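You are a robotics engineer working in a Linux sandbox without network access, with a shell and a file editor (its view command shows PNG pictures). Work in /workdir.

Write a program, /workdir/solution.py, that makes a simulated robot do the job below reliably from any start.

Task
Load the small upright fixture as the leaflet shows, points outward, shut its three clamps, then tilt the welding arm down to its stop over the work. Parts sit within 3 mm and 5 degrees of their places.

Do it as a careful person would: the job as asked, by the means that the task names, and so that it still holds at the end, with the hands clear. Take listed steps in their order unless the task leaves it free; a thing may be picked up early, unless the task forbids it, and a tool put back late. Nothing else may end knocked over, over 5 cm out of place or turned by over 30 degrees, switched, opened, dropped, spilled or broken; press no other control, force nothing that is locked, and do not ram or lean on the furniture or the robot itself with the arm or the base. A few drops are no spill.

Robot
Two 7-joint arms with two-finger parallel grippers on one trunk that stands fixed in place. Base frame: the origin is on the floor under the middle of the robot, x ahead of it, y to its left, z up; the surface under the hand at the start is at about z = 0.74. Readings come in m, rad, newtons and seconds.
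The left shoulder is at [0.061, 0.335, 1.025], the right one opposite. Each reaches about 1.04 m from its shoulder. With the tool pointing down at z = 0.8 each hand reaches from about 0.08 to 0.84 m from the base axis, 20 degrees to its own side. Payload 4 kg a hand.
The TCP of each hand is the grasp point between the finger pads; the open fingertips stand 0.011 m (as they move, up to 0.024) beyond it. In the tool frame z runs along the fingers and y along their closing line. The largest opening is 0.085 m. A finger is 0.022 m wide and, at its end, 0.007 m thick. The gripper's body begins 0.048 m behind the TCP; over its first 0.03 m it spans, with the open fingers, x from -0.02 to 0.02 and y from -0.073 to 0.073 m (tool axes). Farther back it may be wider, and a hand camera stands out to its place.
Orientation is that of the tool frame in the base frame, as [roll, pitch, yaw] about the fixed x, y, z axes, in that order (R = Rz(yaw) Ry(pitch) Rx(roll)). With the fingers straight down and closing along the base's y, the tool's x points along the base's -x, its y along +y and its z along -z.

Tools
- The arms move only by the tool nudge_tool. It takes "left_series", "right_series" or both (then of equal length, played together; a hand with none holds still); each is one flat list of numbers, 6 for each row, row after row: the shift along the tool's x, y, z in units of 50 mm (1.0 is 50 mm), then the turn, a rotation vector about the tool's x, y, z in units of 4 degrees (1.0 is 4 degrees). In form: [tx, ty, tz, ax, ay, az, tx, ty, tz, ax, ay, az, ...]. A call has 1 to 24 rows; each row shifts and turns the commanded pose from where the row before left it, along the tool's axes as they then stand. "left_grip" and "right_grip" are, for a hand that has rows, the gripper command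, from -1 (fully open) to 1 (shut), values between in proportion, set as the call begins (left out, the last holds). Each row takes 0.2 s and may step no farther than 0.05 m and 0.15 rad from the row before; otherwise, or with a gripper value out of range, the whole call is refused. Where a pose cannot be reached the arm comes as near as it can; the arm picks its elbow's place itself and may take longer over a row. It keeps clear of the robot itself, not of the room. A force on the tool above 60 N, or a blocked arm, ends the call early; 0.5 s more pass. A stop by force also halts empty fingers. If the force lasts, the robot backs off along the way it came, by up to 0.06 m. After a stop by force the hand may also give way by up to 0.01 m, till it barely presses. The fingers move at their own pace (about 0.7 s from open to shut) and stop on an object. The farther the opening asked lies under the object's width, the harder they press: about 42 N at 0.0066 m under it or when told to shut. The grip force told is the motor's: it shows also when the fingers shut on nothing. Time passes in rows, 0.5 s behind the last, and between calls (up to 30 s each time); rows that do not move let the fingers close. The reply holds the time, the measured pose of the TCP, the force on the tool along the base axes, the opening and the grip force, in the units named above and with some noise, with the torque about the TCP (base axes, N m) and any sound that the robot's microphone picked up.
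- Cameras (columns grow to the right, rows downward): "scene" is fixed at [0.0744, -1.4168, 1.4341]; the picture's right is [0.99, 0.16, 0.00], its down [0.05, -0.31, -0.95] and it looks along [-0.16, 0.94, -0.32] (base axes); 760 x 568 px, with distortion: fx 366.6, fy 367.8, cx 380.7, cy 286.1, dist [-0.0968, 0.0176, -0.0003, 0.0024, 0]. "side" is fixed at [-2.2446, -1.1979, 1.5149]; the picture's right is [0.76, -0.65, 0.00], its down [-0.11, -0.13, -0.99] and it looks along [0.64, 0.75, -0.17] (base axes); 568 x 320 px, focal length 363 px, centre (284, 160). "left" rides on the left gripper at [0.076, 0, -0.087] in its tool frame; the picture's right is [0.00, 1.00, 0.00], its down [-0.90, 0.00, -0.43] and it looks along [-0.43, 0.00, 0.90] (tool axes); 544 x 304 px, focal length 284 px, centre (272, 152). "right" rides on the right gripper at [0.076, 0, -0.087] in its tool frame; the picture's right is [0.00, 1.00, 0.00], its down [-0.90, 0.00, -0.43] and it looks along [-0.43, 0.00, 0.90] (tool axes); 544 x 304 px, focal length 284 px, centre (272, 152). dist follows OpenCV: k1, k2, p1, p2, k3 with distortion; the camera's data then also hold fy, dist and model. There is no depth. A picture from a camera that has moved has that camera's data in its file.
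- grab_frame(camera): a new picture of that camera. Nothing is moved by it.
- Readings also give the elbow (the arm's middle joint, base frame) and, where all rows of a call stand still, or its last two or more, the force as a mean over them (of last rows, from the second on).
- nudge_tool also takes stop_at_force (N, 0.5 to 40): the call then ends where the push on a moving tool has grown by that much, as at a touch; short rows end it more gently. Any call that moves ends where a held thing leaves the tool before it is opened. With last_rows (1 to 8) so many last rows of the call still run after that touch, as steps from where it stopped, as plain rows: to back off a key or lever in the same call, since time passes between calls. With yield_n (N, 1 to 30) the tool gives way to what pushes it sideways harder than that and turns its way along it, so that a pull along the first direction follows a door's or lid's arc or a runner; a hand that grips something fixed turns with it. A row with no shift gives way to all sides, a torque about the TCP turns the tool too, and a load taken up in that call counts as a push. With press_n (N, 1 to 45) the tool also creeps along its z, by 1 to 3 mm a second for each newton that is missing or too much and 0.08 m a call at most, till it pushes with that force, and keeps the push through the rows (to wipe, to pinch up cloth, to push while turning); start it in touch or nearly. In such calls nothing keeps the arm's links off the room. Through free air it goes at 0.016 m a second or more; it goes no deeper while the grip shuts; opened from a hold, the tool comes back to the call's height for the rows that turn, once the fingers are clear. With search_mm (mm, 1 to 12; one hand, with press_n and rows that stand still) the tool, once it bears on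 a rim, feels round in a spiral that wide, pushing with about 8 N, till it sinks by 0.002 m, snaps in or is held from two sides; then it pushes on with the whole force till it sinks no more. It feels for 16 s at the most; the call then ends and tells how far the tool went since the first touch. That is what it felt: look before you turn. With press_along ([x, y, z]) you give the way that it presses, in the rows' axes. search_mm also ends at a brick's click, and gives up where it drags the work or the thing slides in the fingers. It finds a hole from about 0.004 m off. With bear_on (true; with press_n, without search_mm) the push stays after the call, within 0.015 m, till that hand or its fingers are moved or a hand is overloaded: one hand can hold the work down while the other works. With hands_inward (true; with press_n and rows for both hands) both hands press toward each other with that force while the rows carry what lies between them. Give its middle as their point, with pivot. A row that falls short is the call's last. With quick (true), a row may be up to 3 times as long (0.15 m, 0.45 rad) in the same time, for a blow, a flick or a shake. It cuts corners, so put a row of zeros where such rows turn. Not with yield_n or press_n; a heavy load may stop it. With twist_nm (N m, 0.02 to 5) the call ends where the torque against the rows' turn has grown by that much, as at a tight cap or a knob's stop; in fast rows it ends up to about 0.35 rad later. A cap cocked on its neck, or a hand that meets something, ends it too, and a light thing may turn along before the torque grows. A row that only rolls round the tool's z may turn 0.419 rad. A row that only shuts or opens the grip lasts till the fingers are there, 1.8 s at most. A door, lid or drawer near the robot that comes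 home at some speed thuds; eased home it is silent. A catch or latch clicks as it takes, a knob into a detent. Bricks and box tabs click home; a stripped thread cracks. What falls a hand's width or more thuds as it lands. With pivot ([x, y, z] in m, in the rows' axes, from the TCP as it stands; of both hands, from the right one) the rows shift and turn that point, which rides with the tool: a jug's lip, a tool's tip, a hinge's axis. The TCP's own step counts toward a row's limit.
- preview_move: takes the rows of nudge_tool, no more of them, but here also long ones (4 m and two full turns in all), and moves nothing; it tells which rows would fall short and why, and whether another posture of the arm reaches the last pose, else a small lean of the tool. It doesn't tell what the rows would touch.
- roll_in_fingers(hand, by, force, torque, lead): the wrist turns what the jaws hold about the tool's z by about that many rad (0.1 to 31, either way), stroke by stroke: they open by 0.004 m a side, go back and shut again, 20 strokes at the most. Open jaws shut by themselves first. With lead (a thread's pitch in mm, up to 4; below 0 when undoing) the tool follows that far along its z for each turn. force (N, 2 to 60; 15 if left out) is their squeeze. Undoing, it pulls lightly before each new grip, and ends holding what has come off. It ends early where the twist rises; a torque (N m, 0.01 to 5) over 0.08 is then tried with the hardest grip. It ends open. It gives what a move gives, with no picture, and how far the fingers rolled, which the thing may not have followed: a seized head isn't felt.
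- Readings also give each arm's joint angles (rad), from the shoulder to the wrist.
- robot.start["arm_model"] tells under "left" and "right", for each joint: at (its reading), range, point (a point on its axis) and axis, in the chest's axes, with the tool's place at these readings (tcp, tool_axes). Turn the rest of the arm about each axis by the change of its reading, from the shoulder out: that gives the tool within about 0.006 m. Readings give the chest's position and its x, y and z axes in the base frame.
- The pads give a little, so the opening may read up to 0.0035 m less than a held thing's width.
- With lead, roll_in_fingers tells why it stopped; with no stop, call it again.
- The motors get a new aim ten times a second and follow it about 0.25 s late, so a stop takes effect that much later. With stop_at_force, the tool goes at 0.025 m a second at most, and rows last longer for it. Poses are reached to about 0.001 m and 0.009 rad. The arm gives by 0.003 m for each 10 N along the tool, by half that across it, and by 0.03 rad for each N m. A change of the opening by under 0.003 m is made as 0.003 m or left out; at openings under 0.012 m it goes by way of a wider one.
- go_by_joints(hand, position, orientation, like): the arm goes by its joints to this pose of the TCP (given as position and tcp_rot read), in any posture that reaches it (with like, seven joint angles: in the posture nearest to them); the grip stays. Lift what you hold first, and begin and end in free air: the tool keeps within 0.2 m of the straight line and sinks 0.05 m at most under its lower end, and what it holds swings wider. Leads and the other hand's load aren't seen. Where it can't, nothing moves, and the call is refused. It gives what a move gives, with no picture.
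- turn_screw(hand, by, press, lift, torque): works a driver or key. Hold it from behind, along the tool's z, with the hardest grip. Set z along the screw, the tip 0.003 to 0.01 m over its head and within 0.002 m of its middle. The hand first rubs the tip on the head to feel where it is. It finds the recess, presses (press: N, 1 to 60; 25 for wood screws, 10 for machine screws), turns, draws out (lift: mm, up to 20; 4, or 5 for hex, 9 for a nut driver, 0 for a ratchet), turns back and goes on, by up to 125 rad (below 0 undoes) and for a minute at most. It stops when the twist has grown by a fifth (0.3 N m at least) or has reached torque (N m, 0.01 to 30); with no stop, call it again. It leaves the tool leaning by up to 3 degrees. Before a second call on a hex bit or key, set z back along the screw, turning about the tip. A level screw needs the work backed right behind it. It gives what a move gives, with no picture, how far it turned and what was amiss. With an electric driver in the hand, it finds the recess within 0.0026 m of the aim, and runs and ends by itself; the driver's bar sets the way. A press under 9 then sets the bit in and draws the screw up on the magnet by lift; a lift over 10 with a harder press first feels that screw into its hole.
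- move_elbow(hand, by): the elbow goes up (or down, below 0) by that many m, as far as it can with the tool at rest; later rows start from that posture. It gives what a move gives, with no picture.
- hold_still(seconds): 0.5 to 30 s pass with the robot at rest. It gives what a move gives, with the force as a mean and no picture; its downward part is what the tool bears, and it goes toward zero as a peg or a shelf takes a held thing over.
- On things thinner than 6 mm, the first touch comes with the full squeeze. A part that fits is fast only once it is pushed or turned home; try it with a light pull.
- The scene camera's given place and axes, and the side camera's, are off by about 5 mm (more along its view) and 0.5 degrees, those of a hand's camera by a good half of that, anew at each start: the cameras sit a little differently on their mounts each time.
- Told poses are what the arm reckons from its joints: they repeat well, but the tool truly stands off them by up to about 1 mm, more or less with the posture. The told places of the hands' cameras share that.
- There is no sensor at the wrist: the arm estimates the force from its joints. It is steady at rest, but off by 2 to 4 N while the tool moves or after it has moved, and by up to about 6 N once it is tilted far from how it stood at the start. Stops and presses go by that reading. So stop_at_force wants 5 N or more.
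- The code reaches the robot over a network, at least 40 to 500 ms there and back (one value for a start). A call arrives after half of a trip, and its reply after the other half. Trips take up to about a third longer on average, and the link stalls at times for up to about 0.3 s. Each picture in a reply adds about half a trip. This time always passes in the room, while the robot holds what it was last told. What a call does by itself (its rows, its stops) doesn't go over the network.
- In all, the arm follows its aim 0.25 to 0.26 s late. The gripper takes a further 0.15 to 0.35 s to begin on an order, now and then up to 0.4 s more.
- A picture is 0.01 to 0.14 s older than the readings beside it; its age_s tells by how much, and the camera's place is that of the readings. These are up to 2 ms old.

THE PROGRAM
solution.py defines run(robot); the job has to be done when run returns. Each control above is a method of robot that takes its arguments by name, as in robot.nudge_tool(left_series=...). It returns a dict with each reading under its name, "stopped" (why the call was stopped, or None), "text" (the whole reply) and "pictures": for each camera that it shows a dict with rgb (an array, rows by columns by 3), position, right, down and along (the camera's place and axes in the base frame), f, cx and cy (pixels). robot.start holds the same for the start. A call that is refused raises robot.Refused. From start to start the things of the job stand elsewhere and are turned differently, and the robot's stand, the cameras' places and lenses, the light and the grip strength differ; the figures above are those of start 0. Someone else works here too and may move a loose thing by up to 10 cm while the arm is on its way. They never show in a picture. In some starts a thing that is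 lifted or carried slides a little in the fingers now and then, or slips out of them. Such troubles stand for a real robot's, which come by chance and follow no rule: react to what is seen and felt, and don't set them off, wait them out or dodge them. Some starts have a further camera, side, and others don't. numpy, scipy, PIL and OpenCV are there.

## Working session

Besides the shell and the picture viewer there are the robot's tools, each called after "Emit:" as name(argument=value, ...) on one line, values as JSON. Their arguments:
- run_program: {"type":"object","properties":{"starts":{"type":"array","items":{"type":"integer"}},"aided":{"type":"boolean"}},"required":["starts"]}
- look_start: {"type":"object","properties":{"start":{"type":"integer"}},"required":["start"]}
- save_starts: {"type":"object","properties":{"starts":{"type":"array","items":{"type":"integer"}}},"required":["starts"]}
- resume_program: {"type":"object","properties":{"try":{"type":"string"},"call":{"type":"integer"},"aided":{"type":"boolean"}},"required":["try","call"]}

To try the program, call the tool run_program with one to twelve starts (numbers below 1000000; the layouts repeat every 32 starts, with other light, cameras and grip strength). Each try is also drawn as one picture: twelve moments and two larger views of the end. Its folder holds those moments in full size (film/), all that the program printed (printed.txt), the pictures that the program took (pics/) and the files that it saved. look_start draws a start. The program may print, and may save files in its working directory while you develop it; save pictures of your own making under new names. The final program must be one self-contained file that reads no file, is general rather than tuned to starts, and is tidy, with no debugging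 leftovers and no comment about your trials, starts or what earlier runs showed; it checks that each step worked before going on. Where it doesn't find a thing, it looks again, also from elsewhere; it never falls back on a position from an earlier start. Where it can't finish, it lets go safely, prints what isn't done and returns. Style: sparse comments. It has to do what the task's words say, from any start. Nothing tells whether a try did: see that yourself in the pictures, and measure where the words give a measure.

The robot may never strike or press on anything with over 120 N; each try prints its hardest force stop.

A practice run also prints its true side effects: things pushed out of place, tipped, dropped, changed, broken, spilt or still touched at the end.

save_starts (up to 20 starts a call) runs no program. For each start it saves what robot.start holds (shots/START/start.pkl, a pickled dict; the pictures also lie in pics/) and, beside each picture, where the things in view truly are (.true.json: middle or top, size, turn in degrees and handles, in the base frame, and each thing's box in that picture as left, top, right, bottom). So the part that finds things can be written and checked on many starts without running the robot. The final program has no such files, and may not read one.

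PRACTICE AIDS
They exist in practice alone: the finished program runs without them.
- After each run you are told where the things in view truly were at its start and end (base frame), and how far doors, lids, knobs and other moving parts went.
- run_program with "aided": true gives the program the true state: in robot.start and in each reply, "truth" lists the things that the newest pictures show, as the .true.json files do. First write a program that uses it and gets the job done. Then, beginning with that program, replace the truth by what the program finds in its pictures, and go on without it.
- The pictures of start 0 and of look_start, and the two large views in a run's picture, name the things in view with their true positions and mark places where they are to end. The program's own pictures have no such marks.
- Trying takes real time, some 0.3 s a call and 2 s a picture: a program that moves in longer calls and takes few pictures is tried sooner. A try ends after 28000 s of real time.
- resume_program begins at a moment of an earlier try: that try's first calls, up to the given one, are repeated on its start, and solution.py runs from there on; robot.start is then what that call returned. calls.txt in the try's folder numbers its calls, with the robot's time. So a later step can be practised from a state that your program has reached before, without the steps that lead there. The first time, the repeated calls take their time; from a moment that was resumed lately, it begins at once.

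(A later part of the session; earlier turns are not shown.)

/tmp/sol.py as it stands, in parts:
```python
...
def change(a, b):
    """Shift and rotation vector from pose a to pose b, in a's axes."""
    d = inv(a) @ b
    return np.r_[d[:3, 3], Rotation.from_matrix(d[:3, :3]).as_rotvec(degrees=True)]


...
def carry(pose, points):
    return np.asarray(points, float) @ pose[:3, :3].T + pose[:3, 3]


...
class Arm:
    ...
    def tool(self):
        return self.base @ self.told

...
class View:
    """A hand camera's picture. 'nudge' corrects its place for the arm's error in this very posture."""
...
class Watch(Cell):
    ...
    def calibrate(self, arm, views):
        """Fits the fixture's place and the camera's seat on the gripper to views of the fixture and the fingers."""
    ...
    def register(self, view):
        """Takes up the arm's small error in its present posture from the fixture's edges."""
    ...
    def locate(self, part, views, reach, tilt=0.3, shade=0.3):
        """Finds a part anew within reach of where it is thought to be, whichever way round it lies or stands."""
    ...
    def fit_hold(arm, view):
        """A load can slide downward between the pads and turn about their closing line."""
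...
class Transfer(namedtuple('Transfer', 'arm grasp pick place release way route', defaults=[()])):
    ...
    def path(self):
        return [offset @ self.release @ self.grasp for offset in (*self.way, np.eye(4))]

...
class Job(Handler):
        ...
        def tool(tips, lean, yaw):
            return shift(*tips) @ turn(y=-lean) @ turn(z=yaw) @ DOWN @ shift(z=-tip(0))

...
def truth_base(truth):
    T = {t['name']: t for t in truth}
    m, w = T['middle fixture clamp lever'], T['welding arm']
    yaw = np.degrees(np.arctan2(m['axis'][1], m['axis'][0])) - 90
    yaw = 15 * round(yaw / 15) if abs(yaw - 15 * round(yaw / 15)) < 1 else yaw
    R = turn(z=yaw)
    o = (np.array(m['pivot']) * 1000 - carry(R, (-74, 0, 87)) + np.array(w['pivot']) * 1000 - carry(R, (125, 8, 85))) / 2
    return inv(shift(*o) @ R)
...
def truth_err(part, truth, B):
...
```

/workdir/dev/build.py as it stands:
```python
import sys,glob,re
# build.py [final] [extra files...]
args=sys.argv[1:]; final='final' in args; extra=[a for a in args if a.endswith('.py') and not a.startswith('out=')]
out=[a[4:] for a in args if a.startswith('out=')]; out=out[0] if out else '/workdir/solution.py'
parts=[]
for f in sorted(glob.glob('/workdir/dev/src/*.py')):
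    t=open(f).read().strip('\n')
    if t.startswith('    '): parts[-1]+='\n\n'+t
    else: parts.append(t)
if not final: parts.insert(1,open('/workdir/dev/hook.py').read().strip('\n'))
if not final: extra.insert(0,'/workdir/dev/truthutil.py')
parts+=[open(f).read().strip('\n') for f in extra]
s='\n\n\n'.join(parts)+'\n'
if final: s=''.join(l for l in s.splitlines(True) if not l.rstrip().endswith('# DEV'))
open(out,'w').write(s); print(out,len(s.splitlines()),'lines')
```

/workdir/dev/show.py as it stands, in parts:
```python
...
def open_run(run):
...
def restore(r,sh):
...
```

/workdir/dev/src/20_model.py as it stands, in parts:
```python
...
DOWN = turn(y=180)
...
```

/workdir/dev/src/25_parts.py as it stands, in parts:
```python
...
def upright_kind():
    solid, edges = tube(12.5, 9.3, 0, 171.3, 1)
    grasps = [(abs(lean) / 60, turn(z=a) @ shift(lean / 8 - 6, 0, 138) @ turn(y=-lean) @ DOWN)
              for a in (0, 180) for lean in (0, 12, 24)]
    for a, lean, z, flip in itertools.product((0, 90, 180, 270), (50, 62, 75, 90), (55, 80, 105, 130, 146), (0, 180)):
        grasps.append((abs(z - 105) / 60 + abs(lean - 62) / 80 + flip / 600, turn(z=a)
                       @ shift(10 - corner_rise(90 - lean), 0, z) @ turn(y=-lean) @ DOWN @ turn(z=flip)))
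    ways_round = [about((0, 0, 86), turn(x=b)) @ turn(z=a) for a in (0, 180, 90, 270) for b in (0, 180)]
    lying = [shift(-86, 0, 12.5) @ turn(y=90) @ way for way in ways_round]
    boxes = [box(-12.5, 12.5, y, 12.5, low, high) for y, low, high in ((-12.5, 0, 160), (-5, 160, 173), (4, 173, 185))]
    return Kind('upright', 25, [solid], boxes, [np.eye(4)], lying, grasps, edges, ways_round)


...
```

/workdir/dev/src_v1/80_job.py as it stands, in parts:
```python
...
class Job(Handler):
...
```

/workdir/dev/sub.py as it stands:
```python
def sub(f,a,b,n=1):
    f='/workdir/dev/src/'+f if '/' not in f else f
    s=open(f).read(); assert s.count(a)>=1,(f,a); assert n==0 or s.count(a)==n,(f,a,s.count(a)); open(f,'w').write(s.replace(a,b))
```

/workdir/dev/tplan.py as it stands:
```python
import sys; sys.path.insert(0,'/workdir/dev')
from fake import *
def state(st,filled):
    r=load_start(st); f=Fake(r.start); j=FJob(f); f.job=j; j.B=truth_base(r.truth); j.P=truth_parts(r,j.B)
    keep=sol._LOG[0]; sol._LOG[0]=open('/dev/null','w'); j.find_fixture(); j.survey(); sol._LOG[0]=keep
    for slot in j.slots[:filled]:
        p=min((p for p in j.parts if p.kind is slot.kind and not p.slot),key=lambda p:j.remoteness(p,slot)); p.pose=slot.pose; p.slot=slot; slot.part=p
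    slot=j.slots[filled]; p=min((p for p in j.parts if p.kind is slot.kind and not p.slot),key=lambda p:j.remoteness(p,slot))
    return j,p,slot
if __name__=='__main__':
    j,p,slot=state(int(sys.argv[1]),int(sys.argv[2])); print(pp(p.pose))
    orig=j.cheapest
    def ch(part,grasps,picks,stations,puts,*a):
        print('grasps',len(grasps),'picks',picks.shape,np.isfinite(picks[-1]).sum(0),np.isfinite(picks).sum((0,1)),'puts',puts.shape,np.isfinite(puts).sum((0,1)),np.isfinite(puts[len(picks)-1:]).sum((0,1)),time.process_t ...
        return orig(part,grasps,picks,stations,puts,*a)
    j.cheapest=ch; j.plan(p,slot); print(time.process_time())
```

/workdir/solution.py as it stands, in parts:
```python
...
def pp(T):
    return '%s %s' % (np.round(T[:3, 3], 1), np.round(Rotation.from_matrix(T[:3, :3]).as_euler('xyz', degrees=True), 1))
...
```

```bash
cd /workdir && export OMP_NUM_THREADS=1 OPENBLAS_NUM_THREADS=1 && cat > /tmp/e.py <<'EOF'
import sys,re; sys.path.insert(0,'/workdir/dev')
from sub import sub
sub('25_parts.py',"(50, 62, 75, 90), (55, 80, 105, 130, 146)","(50, 62, 75, 90, 108, 126), (55, 80, 105, 130, 146)")
EOF
python /tmp/e.py; timeout 100 python -W ignore dev/tplan.py 8 3 2>&1| cut -c1-200 | tail -32; python dev/build.py
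```

```text
[ 16.6 285.8  12.5] [-12.  90.   0.]
grasps 246 picks (1, 246, 2) [ 0 16] [ 0 16] puts (1, 246, 2) [3 3] [3 3] 6.341154452
grasps 63 picks (284, 63, 2) [ 0 16] [1215 2256] puts (284, 63, 2) [1753 3348] [3 3] 8.426580614
   trial 0 left [-90.  244.  161.6] [0. 0. 0.] [ -6.3  76.5 196.4] [0. 0. 0.] 5.0 -0.3 (0, 1)
   trial 0 left [-62.3 231.4  28.2] [  0.  15. -30.] [-99.7 244.  111.1] [  0. -75.   0.] 5.2 -0.2 (0, 1)
   trial 0 left [105.7 304.7  28.1] [  0. -36.  12.] [-79.6 241.4  28.1] [  0. -36. -30.] 5.9 -0.3 (0, 1)
   trial 1 left [-90.  244.  161.6] [0. 0. 0.] [ -6.3  76.5 196.4] [0. 0. 0.] 4.6 -0.5 (0, 1)
   trial 1 left [-62.3 231.4  28.2] [  0.  15. -30.] [-99.7 244.  111.1] [  0. -75.   0.] 5.0 -0.1 (0, 1)
   trial 1 left [105.7 304.7  28.1] [  0. -36.  12.] [-79.6 241.4  28.1] [  0. -36. -30.] 5.7 -0.5 (0, 1)
   chain 30 [('left', array([-158.,  287.,   12.]), 5.2), ('left', array([-84., 244.,   0.]), 4.9), ('left', array([-0., 76., 35.]), 4.1)]
9.007175307
/workdir/solution.py 2100 lines
```

```bash
cd /workdir && export OMP_NUM_THREADS=1 OPENBLAS_NUM_THREADS=1 && cat dev/thold.py dev/show.py dev/off.py; timeout 500 python -W ignore dev/thold.py runs/010_start3 runs/010_start12 | tail -40 | cut -c1-200
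```

```text
import sys; sys.path.insert(0,'/workdir/dev')
from show import *
import io
sol._LOG[0]=open('/dev/null','w')
def load_cases(runs):
  for run in runs:
    r,shots=open_run(run); B=truth_base(r.start['truth']); hold=None; n=0
    for k,sh in enumerate(shots):
        if not sh['tag'].startswith('hold'): hold=None; continue
        j,arm,v=restore(r,sh); j.register(v)
        if hold is None: hold=sh['hold']; down=-arm.tool[2,:3]; n=0
        n+=1
        if n>4: continue
        arm.hold=hold; arm.down=down; buf=io.StringIO(); sol._LOG[0]=buf; t=time.time(); h=j.fit_hold(arm,v); t=time.time()-t; sol._LOG[0]=open('/dev/null','w')
        arm.load.pose=arm.tool@h; e=truth_err(arm.load,sh['truth'],B); P=arm.load.pose
        tilt=np.degrees(np.arccos(np.clip(P[2,2],-1,1))) if arm.load.kind is not CROSS else np.degrees(np.arcsin(abs(P[2,1])))
        row=[]
        for d,pv in TESTS:
            arm.hold=inv(shift(*unit(-arm.tool[2,:3]*(1,0,1))*d)@about(PADS,turn(y=pv)))@h; h2=j.fit_hold(arm,v)
            row.append(norm(carry(h2,arm.load.kind.points)-carry(h,arm.load.kind.points),axis=1).max())
        print(run[-7:],k,sh['tag'][5:10],'side' if arm.load.kind is UPRIGHT and abs(h[2,2])<0.7 else '    ','moved',(carry(h@inv(hold),PADS)-PADS).round(1),'err',e[:3].round(1),'tilt %.0f/%.0f'%(tilt,e[4]),buf.getvalue().strip()[5:24],'|',np.round(row,0),flush=True)
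        hold=h; down=-arm.tool[2,:3]
TESTS=[(3,0),(6,2),(11,-3),(18,0),(4,10)]
if __name__=='__main__': load_cases(sys.argv[1:])
# show.py run cols scale shot...   (overlay of the model as it stood when the shot was taken)
import sys; sys.path.insert(0,'/workdir/dev')
import warnings; warnings.simplefilter('ignore')
from off import *
import off
KN={k.name:k for k in (FOOT,UPRIGHT,CROSS)}
def open_run(run):
    d=glob.glob(f'/workdir/runs/{int(run):03d}_*')[0] if str(run).isdigit() else run
    r=R(); r.start,shots=pickle.load(open(d+'/shots.pkl','rb'))
    if shots[0]['lens'].shape!=(4,4):
        keep=sol._LOG[0]; sol._LOG[0]=open('/dev/null','w')
        for hand in ('left','right'):
            j=Job(r); arm=j.arms[hand=='left']
            for a in j.arms: a.base=a.mean_base=shots[-1]['base']
            j.calibrate(arm,[View(arm,r.start['pictures'][hand])]+[View(arm,s['pic']) for s in shots[:4] if s['hand']==hand])
            for s in shots:
                if s['hand']==hand: s['lens']=arm.lens; s['base_']=arm.mean_base
        for s in shots: s['base']=s['base_']
        sol._LOG[0]=keep; pickle.dump((r.start,shots),open(d+'/shots.pkl','wb'))
    return r,shots
def restore(r,sh):
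    j=Job(r); arm=j.arms[sh['hand']=='left']; arm.readings.update(sh['last']); arm.readings['truth']=sh['truth']
    for a in j.arms: a.base=a.mean_base=sh['base']; a.wood=sh['wood']
    arm.lens=sh['lens']; arm.calibrated=True; j.arms_in_use=list(j.arms)
    for n,p,s in sh['parts']:
        q=Part(KN[n],p); q.slot=s or None; j.parts.append(q)
    if sh['load'] is not None: arm.load=j.parts[sh['load']]; arm.hold=sh['hold']
    for l,a in zip((*j.clamps,j.welder),sh['levers']): l.angle=a
    return j,arm,View(arm,sh['pic'])
if __name__=='__main__':
    r,shots=open_run(sys.argv[1]); ims=[]; sol._LOG[0]=open('/dev/null','w')
    for k in sys.argv[4:]:
        sh=shots[int(k.rstrip('p'))]; j,arm,v=restore(r,sh); j.register(v)
        if arm.load: arm.load.pose=arm.tool@arm.hold
        items=[] if k.endswith('p') else [(p.kind.edges,p.pose,j.blockers(p),(0,255,0)) for p in j.parts]
        im=draw(v,items,float(sys.argv[3]),rgb=sh['pic']['rgb']); cv2.putText(im,k+' '+sh['tag'],(4,14),0,0.5,(0,255,255),1); ims.append(im)
    mont(ims,int(sys.argv[2]))
import sys,subprocess,pickle,json,time,glob
import os
if not os.environ.get('NOBUILD'): subprocess.run([sys.executable,'/workdir/dev/build.py','out=/tmp/sol.py'],stdout=subprocess.DEVNULL)
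sys.path.insert(0,'/tmp')
from sol import *
import sol
sol._LOG[0]=sys.stdout
class R:
    class Refused(Exception): pass
def load_start(s):
    r=R(); r.start=pickle.load(open(f'/workdir/shots/{s}/start.pkl','rb'))
    T={}
    for c in ('scene','right','left','side'):
        try:
            for t in json.load(open(f'/workdir/shots/{s}/pics/000_{c}.true.json'))['things']: T[t['name']+str(t['centre'])]=t
        except FileNotFoundError: pass
    r.truth=list(T.values()); return r
def draw(view,items,sc=2,g=0.7,rgb=None):
    im=cv2.resize((255*(rgb[...,::-1]/255.)**g).astype(np.uint8),None,fx=sc,fy=sc,interpolation=cv2.INTER_CUBIC)
    for edges,pose,bl,col,*oh in items:
        P,_,_=view.edge_samples(edges,inv(view.pose)@pose,inv(pose)@bl,*oh)
        for u,v in (view.project(carry(inv(view.pose)@pose,P))+.5)*sc-.5: cv2.circle(im,(int(round(u)),int(round(v))),1,col,-1)
    return im[::-1,::-1].copy()
def mont(ims,cols,out='/tmp/a.png'):
    h=max(i.shape[0] for i in ims);w=max(i.shape[1] for i in ims); rows=(len(ims)+cols-1)//cols
    M=np.zeros((rows*h,cols*w,3),np.uint8)
    for k,i in enumerate(ims): M[k//cols*h:k//cols*h+i.shape[0],k%cols*w:k%cols*w+i.shape[1]]=i
    cv2.imwrite(out,M)
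_start3 6 foot      moved [-0.5  0.   1.4] err [ 0.8 -0.5 -1.4] tilt 1/0 [(13, 1.0), (13, 1. | [0. 3. 4. 1. 2.]
_start3 7 foot      moved [-0.4  0.   0.5] err [ 1.5 -0.6 -1.8] tilt 0/0 [(13, 1.0), (10, 0. | [0. 4. 4. 0. 8.]
_start3 8 foot      moved [ 0.4 -0.  -0.7] err [ 1.7  0.2 -1.5] tilt 1/0 [(14, 1.0), (14, 1. | [1. 1. 1. 0. 1.]
_start3 12 foot      moved [-3.9 -0.   4.9] err [-1.5 -0.7 -4.3] tilt 14/0 [(-13, 0.1), (-1, 0 | [ 9.  9. 10.  2.  9.]
_start3 13 foot      moved [-6.6 -0.   8. ] err [ -5.1   1.  -13.1] tilt 1/20 [(4, 0.6), (10, 0.7 | [0. 0. 1. 0. 1.]
_start3 14 foot      moved [ 1.7  0.  -2.1] err [-0.7  1.3 -9.7] tilt 19/1 [(14, 0.9), (14, 0. | [2. 3. 5. 3. 2.]
_start3 15 foot      moved [-1.8 -0.   2.2] err [  0.1   0.9 -12.3] tilt 20/0 [(13, 0.8), (13, 0. | [3. 0. 1. 3. 1.]
start12 6 foot      moved [-0.5 -0.   1.1] err [ 0.3 -0.5 -1.6] tilt 0/0 [(15, 1.0), (15, 1. | [1. 1. 1. 0. 1.]
start12 7 foot      moved [0.3 0.  0. ] err [ 0.5  1.  -1.7] tilt 21/20 [(15, 1.0), (15, 1. | [0. 0. 1. 0. 0.]
start12 8 foot      moved [-0.2 -0.1  0. ] err [ 0.5  0.1 -2.5] tilt 0/1 [(15, 1.0), (15, 1. | [1. 1. 1. 0. 1.]
start12 9 foot      moved [ 0.4  0.  -0.6] err [ 0.9  0.6 -1.6] tilt 0/0 [(15, 1.0), (15, 1. | [ 1.  0.  1. 23.  2.]
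start12 13 foot      moved [-0.3  0.   1.4] err [ 0.3 -0.  -1. ] tilt 0/0 [(15, 1.0), (15, 1. | [1. 0. 1. 1. 1.]
start12 14 foot      moved [ 0.7 -0.1 -0.7] err [ 0.7  0.7 -0.7] tilt 19/19 [(11, 0.9), (12, 0. | [ 0.  1. 10.  0.  1.]
start12 15 foot      moved [-0.2 -0.1  0.4] err [ 0.8  1.1 -1.1] tilt 0/0 [(15, 1.0), (15, 1. | [1. 0. 0. 1. 0.]
start12 16 foot      moved [ 0.3  0.  -0.4] err [ 1.5  0.7 -0.8] tilt 0/0 [(15, 1.0), (15, 1. | [ 1.  1.  0. 20.  1.]
start12 24 uprig side moved [-1.7 -0.   3. ] err [-1.   0.  -3.5] tilt 90/90 [(4, 0.9), (3, 0.8) | [ 2. 13.  6.  9. 20.]
start12 25 uprig side moved [ 0.9 -0.1  0.6] err [ 2.  -2.4 -3.1] tilt 0/1 [(3, 0.8), (2, 0.8) | [ 5.  8. 13. 18. 13.]
start12 29 uprig      moved [ 0.3  0.  -1.7] err [1.4 0.3 0.8] tilt 0/0 [(15, 0.9), (18, 1. | [1. 1. 1. 1. 0.]
start12 30 uprig      moved [ 0.  0. -0.] err [ 0.1  0.4 -0.3] tilt 1/1 [(17, 0.9), (17, 0. | [1. 1. 1. 1. 1.]
start12 31 uprig      moved [ 0.7 -0.  -0.7] err [ 0.9 -0.   0. ] tilt 1/1 [(18, 1.0), (18, 1. | [0. 1. 1. 1. 0.]
start12 35 uprig side moved [-0.1  0.1  0.3] err [-0.3  0.4 -0.8] tilt 90/90 [(4, 0.9), (0, 0.6) | [ 0.  4.  5.  0. 17.]
start12 38 uprig side moved [-0.   0.1  0.2] err [ 1.7  0.1 -2.3] tilt 92/90 [(2, 0.8), (1, 0.7) | [ 4.  4.  2.  4. 17.]
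start12 39 uprig side moved [-0.6 -0.2  2.1] err [ 2.7 -2.9  0.8] tilt 2/2 [(2, 0.8), (3, 0.9) | [ 3.  7. 11. 18. 14.]
start12 43 uprig      moved [-0.2 -0.   2.8] err [ 1.1  0.3 -1.2] tilt 0/0 [(8, 0.7), (18, 0.9 | [0. 1. 1. 1. 0.]
start12 44 uprig      moved [ 0.3  0.1 -0.4] err [ 0.3  0.6 -0.1] tilt 1/0 [(18, 1.0), (18, 1. | [0. 0. 1. 0. 1.]
start12 45 uprig      moved [ 0.6  0.1 -0.6] err [0.5 0.1 0. ] tilt 1/1 [(17, 0.9), (17, 0. | [0. 1. 1. 0. 0.]
start12 46 uprig      moved [-1.  -0.1  1.2] err [ 0.2  0.1 -0.9] tilt 2/2 [(17, 0.9), (17, 0. | [0. 0. 1. 1. 0.]
```

```bash
cd /workdir && export OMP_NUM_THREADS=1 OPENBLAS_NUM_THREADS=1 && timeout 200 python -W ignore dev/show.py runs/010_start3 3 1 11 12 13p 14p 15p 8p; python - <<'EOF'
import sys; sys.path.insert(0,'/workdir/dev')
from show import *
r,shots=open_run('runs/010_start3'); B=truth_base(r.start['truth'])
for k in range(10,17):
    sh=shots[k]; j,arm,v=restore(r,sh); print(k,sh['tag'],sh['call'],pp(arm.tool@inv(DOWN)),arm.width,[(carry(B,np.array(t['centre'])*1000).round(1),t['tilt']) for t in sh['truth'] if 'foot' in t['name']])
EOF
```

```text
10 inspect foot 68 [ 127.4 -181.1  114.4] [  -0.2   13.1 -120.8] 85.2 [(array([  0., -75.,  41.]), 0), (array([ 143., -170.,   11.]), 0)]
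11 confirm foot 72 [ 125.9 -191.8   50.8] [  -0.2   40.  -135.4] 32.800000000000004 [(array([  0., -75.,  41.]), 0), (array([ 143., -170.,   11.]), 0)]
12 hold foot 79 [ 135.2 -180.9   48.7] [   0.1   40.3 -134.7] 18.5 [(array([  0., -75.,  41.]), 0), (array([ 145., -172.,   26.]), 0)]
13 hold foot 83 [-71.2  82.1  84.2] [ -0.1  20.6 179.2] 18.5 [(array([  0., -75.,  41.]), 0), (array([-66.,  82.,  57.]), 20)]
14 hold foot 87 [178.8 309.5  78.1] [  0.   41.1 179.3] 18.5 [(array([  0., -75.,  41.]), 0), (array([194., 308.,  54.]), 1)]
15 hold foot 98 [ 99.1 327.   78.2] [  0.   40.9 179.3] 18.5 [(array([  0., -75.,  41.]), 0), (array([114., 326.,  54.]), 0)]
16 hold foot 108 [ 98.6 327.5  79.4] [ -0.   41.  179.1] 18.5 [(array([  0., -75.,  41.]), 0), (array([113., 326.,  55.]), 0)]
```

View /tmp/a.png

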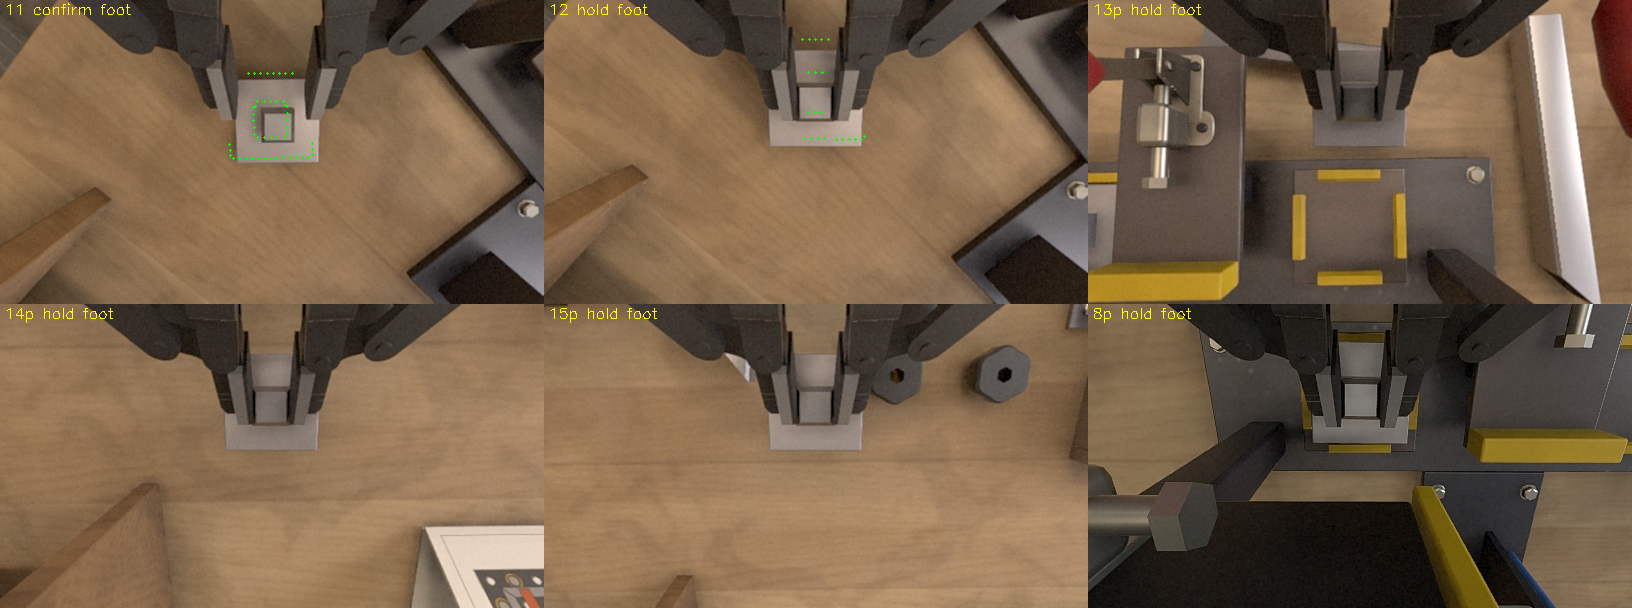

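```bash
cd /workdir && export OMP_NUM_THREADS=1 OPENBLAS_NUM_THREADS=1 && python -W ignore - <<'EOF'
import sys; sys.path.insert(0,'/workdir/dev')
from show import *
r,shots=open_run('runs/010_start3'); B=truth_base(r.start['truth'])
print([(s['hand'][0],s['tag'][:6]) for s in shots[:14]])
print('stored lens',change(np.eye(4),shots[12]['lens']), change(np.eye(4),shots[6]['lens']))
for hand in ('left','right'):
    j=Job(r); arm=j.arms[hand=='left']
    for a in j.arms: a.base=a.mean_base=shots[-1]['base']
    j.calibrate(arm,[View(arm,r.start['pictures'][hand])]+[View(arm,s['pic']) for s in shots[:4] if s['hand']==hand])
sh=shots[12]; j2,arm2,v=restore(r,sh); print(pp(sh['hold']))
arm2.lens=arm.lens; arm2.base=arm2.mean_base=arm.mean_base
arm2.down=-arm2.tool[2,:3]; h=j2.fit_hold(arm2,v); arm2.load.pose=arm2.tool@h; print(pp(h), truth_err(arm2.load,sh['truth'],B))
EOF
```

```text
[('l', ''), ('l', ''), ('r', ''), ('r', ''), ('l', 'inspec'), ('l', 'confir'), ('l', 'hold f'), ('l', 'hold f'), ('l', 'hold f'), ('l', 'settle'), ('r', 'inspec'), ('r', 'confir'), ('r', 'hold f'), ('r', 'hold f')]
stored lens [ 1.21 -2.55 -6.27 -0.02 -0.35 -0.05] [ 0.48  0.02 -1.56  0.   -0.13 -0.38]
calibrate left 0 0.93 [ 0.45 -0.77 -0.47 -0.01  0.   -0.17] [ 0.47 -0.   -1.54 -0.   -0.13 -0.38] [(92, 1.0), (92, 1.0), (92, 0.99), (458, 0.9), (365, 0.94), (281, 0.92)]
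calibrate right 0 0.88 [-0.12  0.07  0.28  0.03  0.02  0.01] [ 1.26 -2.54 -6.26 -0.01 -0.38 -0.05] [(87, 0.94), (87, 0.96), (87, 0.94), (385, 0.9), (382, 0.81), (272, 0.87)]
[-13.2   0.   31. ] [180.  -40.4   0. ]
   fits [(-13, 0.1), (-1, 0.6), (4, 0.7), (-1, 0.6), (4, 0.7), (-4, 0.5), (4, 0.8), (-10, 0.5), (-11, 0.5), (2, 0.6), (3, 0.7)]
[-14.3  -0.1  43.5] [-179.9  -21.1   -0. ] [-0.33  0.85 -9.19  0.25  0.  ]
```

```bash
cd /workdir && grep -n -A14 "shot 10 " runs/010_start3/log.txt | cut -c1-220; export OMP_NUM_THREADS=1; python -W ignore - <<'EOF'
import sys; sys.path.insert(0,'/workdir/dev')
from show import *
r,shots=open_run('runs/010_start3'); B=truth_base(r.start['truth'])
for k in (10,11):
    sh=shots[k]; j,arm,v=restore(r,sh); j.register(v)
    p=min(j.parts,key=lambda p:norm(p.middle-(143,-170,11))); print(pp(p.pose))
    j.locate(p,[v],12 if k==10 else 6)
EOF
```

```text
111:   shot 10 inspect foot
112-register [ 0.21 -0.21  0.29  0.01  0.04  0.02] 329 0.3
113-refit foot [-3.02 -3.57 -0.    0.01  0.01 -1.84] 0.47 54 [ 144.3 -175.9   -0. ] [ 0.   0.  45.7] ERR [ 1.3 -5.9 -0.   0.7  0. ]
114-   #69 t=164 cpu=10 nudge {'right_series': 5, 'right_grip': 0.23764705882352943} -> [ 128.6 -182.4  112.7] [  -0.1   13.1 -120.1] w=32.8 F=[ 0.42 -1.19  0.5 ]   
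115-   #70 t=167 cpu=10 nudge {'right_series': 9, 'stop_at_force': 16} -> [ 127.1 -193.4   49.4] [  -0.2   40.  -134.6] w=32.8 F=[-0.18 -1.1   0.6 ]   
116-   #71 t=168 cpu=10 hold_ {'seconds': 0.5} -> [ 127.2 -193.2   49. ] [  -0.1   40.  -134.6] w=32.8 F=[-0.39 -0.81  0.6 ]   
117-   #72 grab right
118-   shot 11 confirm foot
119-register [-0.3  -0.12 -0.08  0.01 -0.03 -0.  ] 94 0.22
120-refit foot [-0.03  1.09  0.    0.   -0.03  0.27] 0.53 42 [ 143.5 -175.2   -0. ] [ 0.  -0.  45.9] ERR [ 0.5 -5.2 -0.   0.9  0. ]
121-   #73 t=169 cpu=10 nudge {'right_series': 3, 'stop_at_force': 10} -> [ 131.5 -188.1   41.7] [  -0.1   40.  -134.1] w=32.8 F=[-1.17 -2.22  1.4 ]   
122-   #74 t=170 cpu=10 nudge {'right_series': 3, 'stop_at_force': 8} -> [ 133.8 -184.7   34.8] [  -0.1   40.  -134.2] w=32.8 F=[-1.17 -1.62  1.4 ]   
123-   #75 t=172 cpu=10 nudge {'right_series': 3, 'stop_at_force': 8} -> [ 136.8 -182.6   31.6] [  -0.1   40.  -134.2] w=32.8 F=[-1.27 -2.02  0.4 ]   
124-   #76 t=174 cpu=10 nudge {'right_series': 5, 'right_grip': 1.0} -> [ 136.3 -182.2   32.1] [   0.1   40.4 -133.9] w=18.5 F=[-1.08 -1.12  0.7 ]   
125-   #77 t=175 cpu=10 nudge {'right_series': 3, 'stop_at_force': 20} -> [ 136.4 -182.1   47.3] [   0.3   40.3 -133.8] w=18.5 F=[-1.41  0.68 -2.9 ]  LOAD [-1.6 -2.9  0.1  1.   0. ] 
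register [-0.42  1.16  0.13 -0.03 -0.1   0.04] 311 0.79
[ 143.7 -171.3   -0. ] [-0.   0.  47.5]
locate foot [-0.01  0.24 -0.01 -0.    0.03 -2.54] 0.97 64 [29, 29, 29, 29, 29, 29, 30, 29, 29, -2, 0] [ 143.5 -171.1   -0.1] [-0.  0. 45.] ERR [ 0.5 -1.1 -0.1 -0.   0. ]
register [-0.09  1.21  0.11 -0.11 -0.01 -0.04] 114 0.91
[ 144.3 -175.9   -0. ] [ 0.   0.  45.7]
locate foot [ 3.1   3.94 -0.03  0.03 -0.02 -0.17] 1.0 49 [11, 24, 24, 24, 14, 11, 24, 11, 3, 13, 0] [ 143.7 -170.9   -0.1] [ 0.  -0.  45.5] ERR [ 0.7 -0.9 -0.1  0.5  0. ]
```

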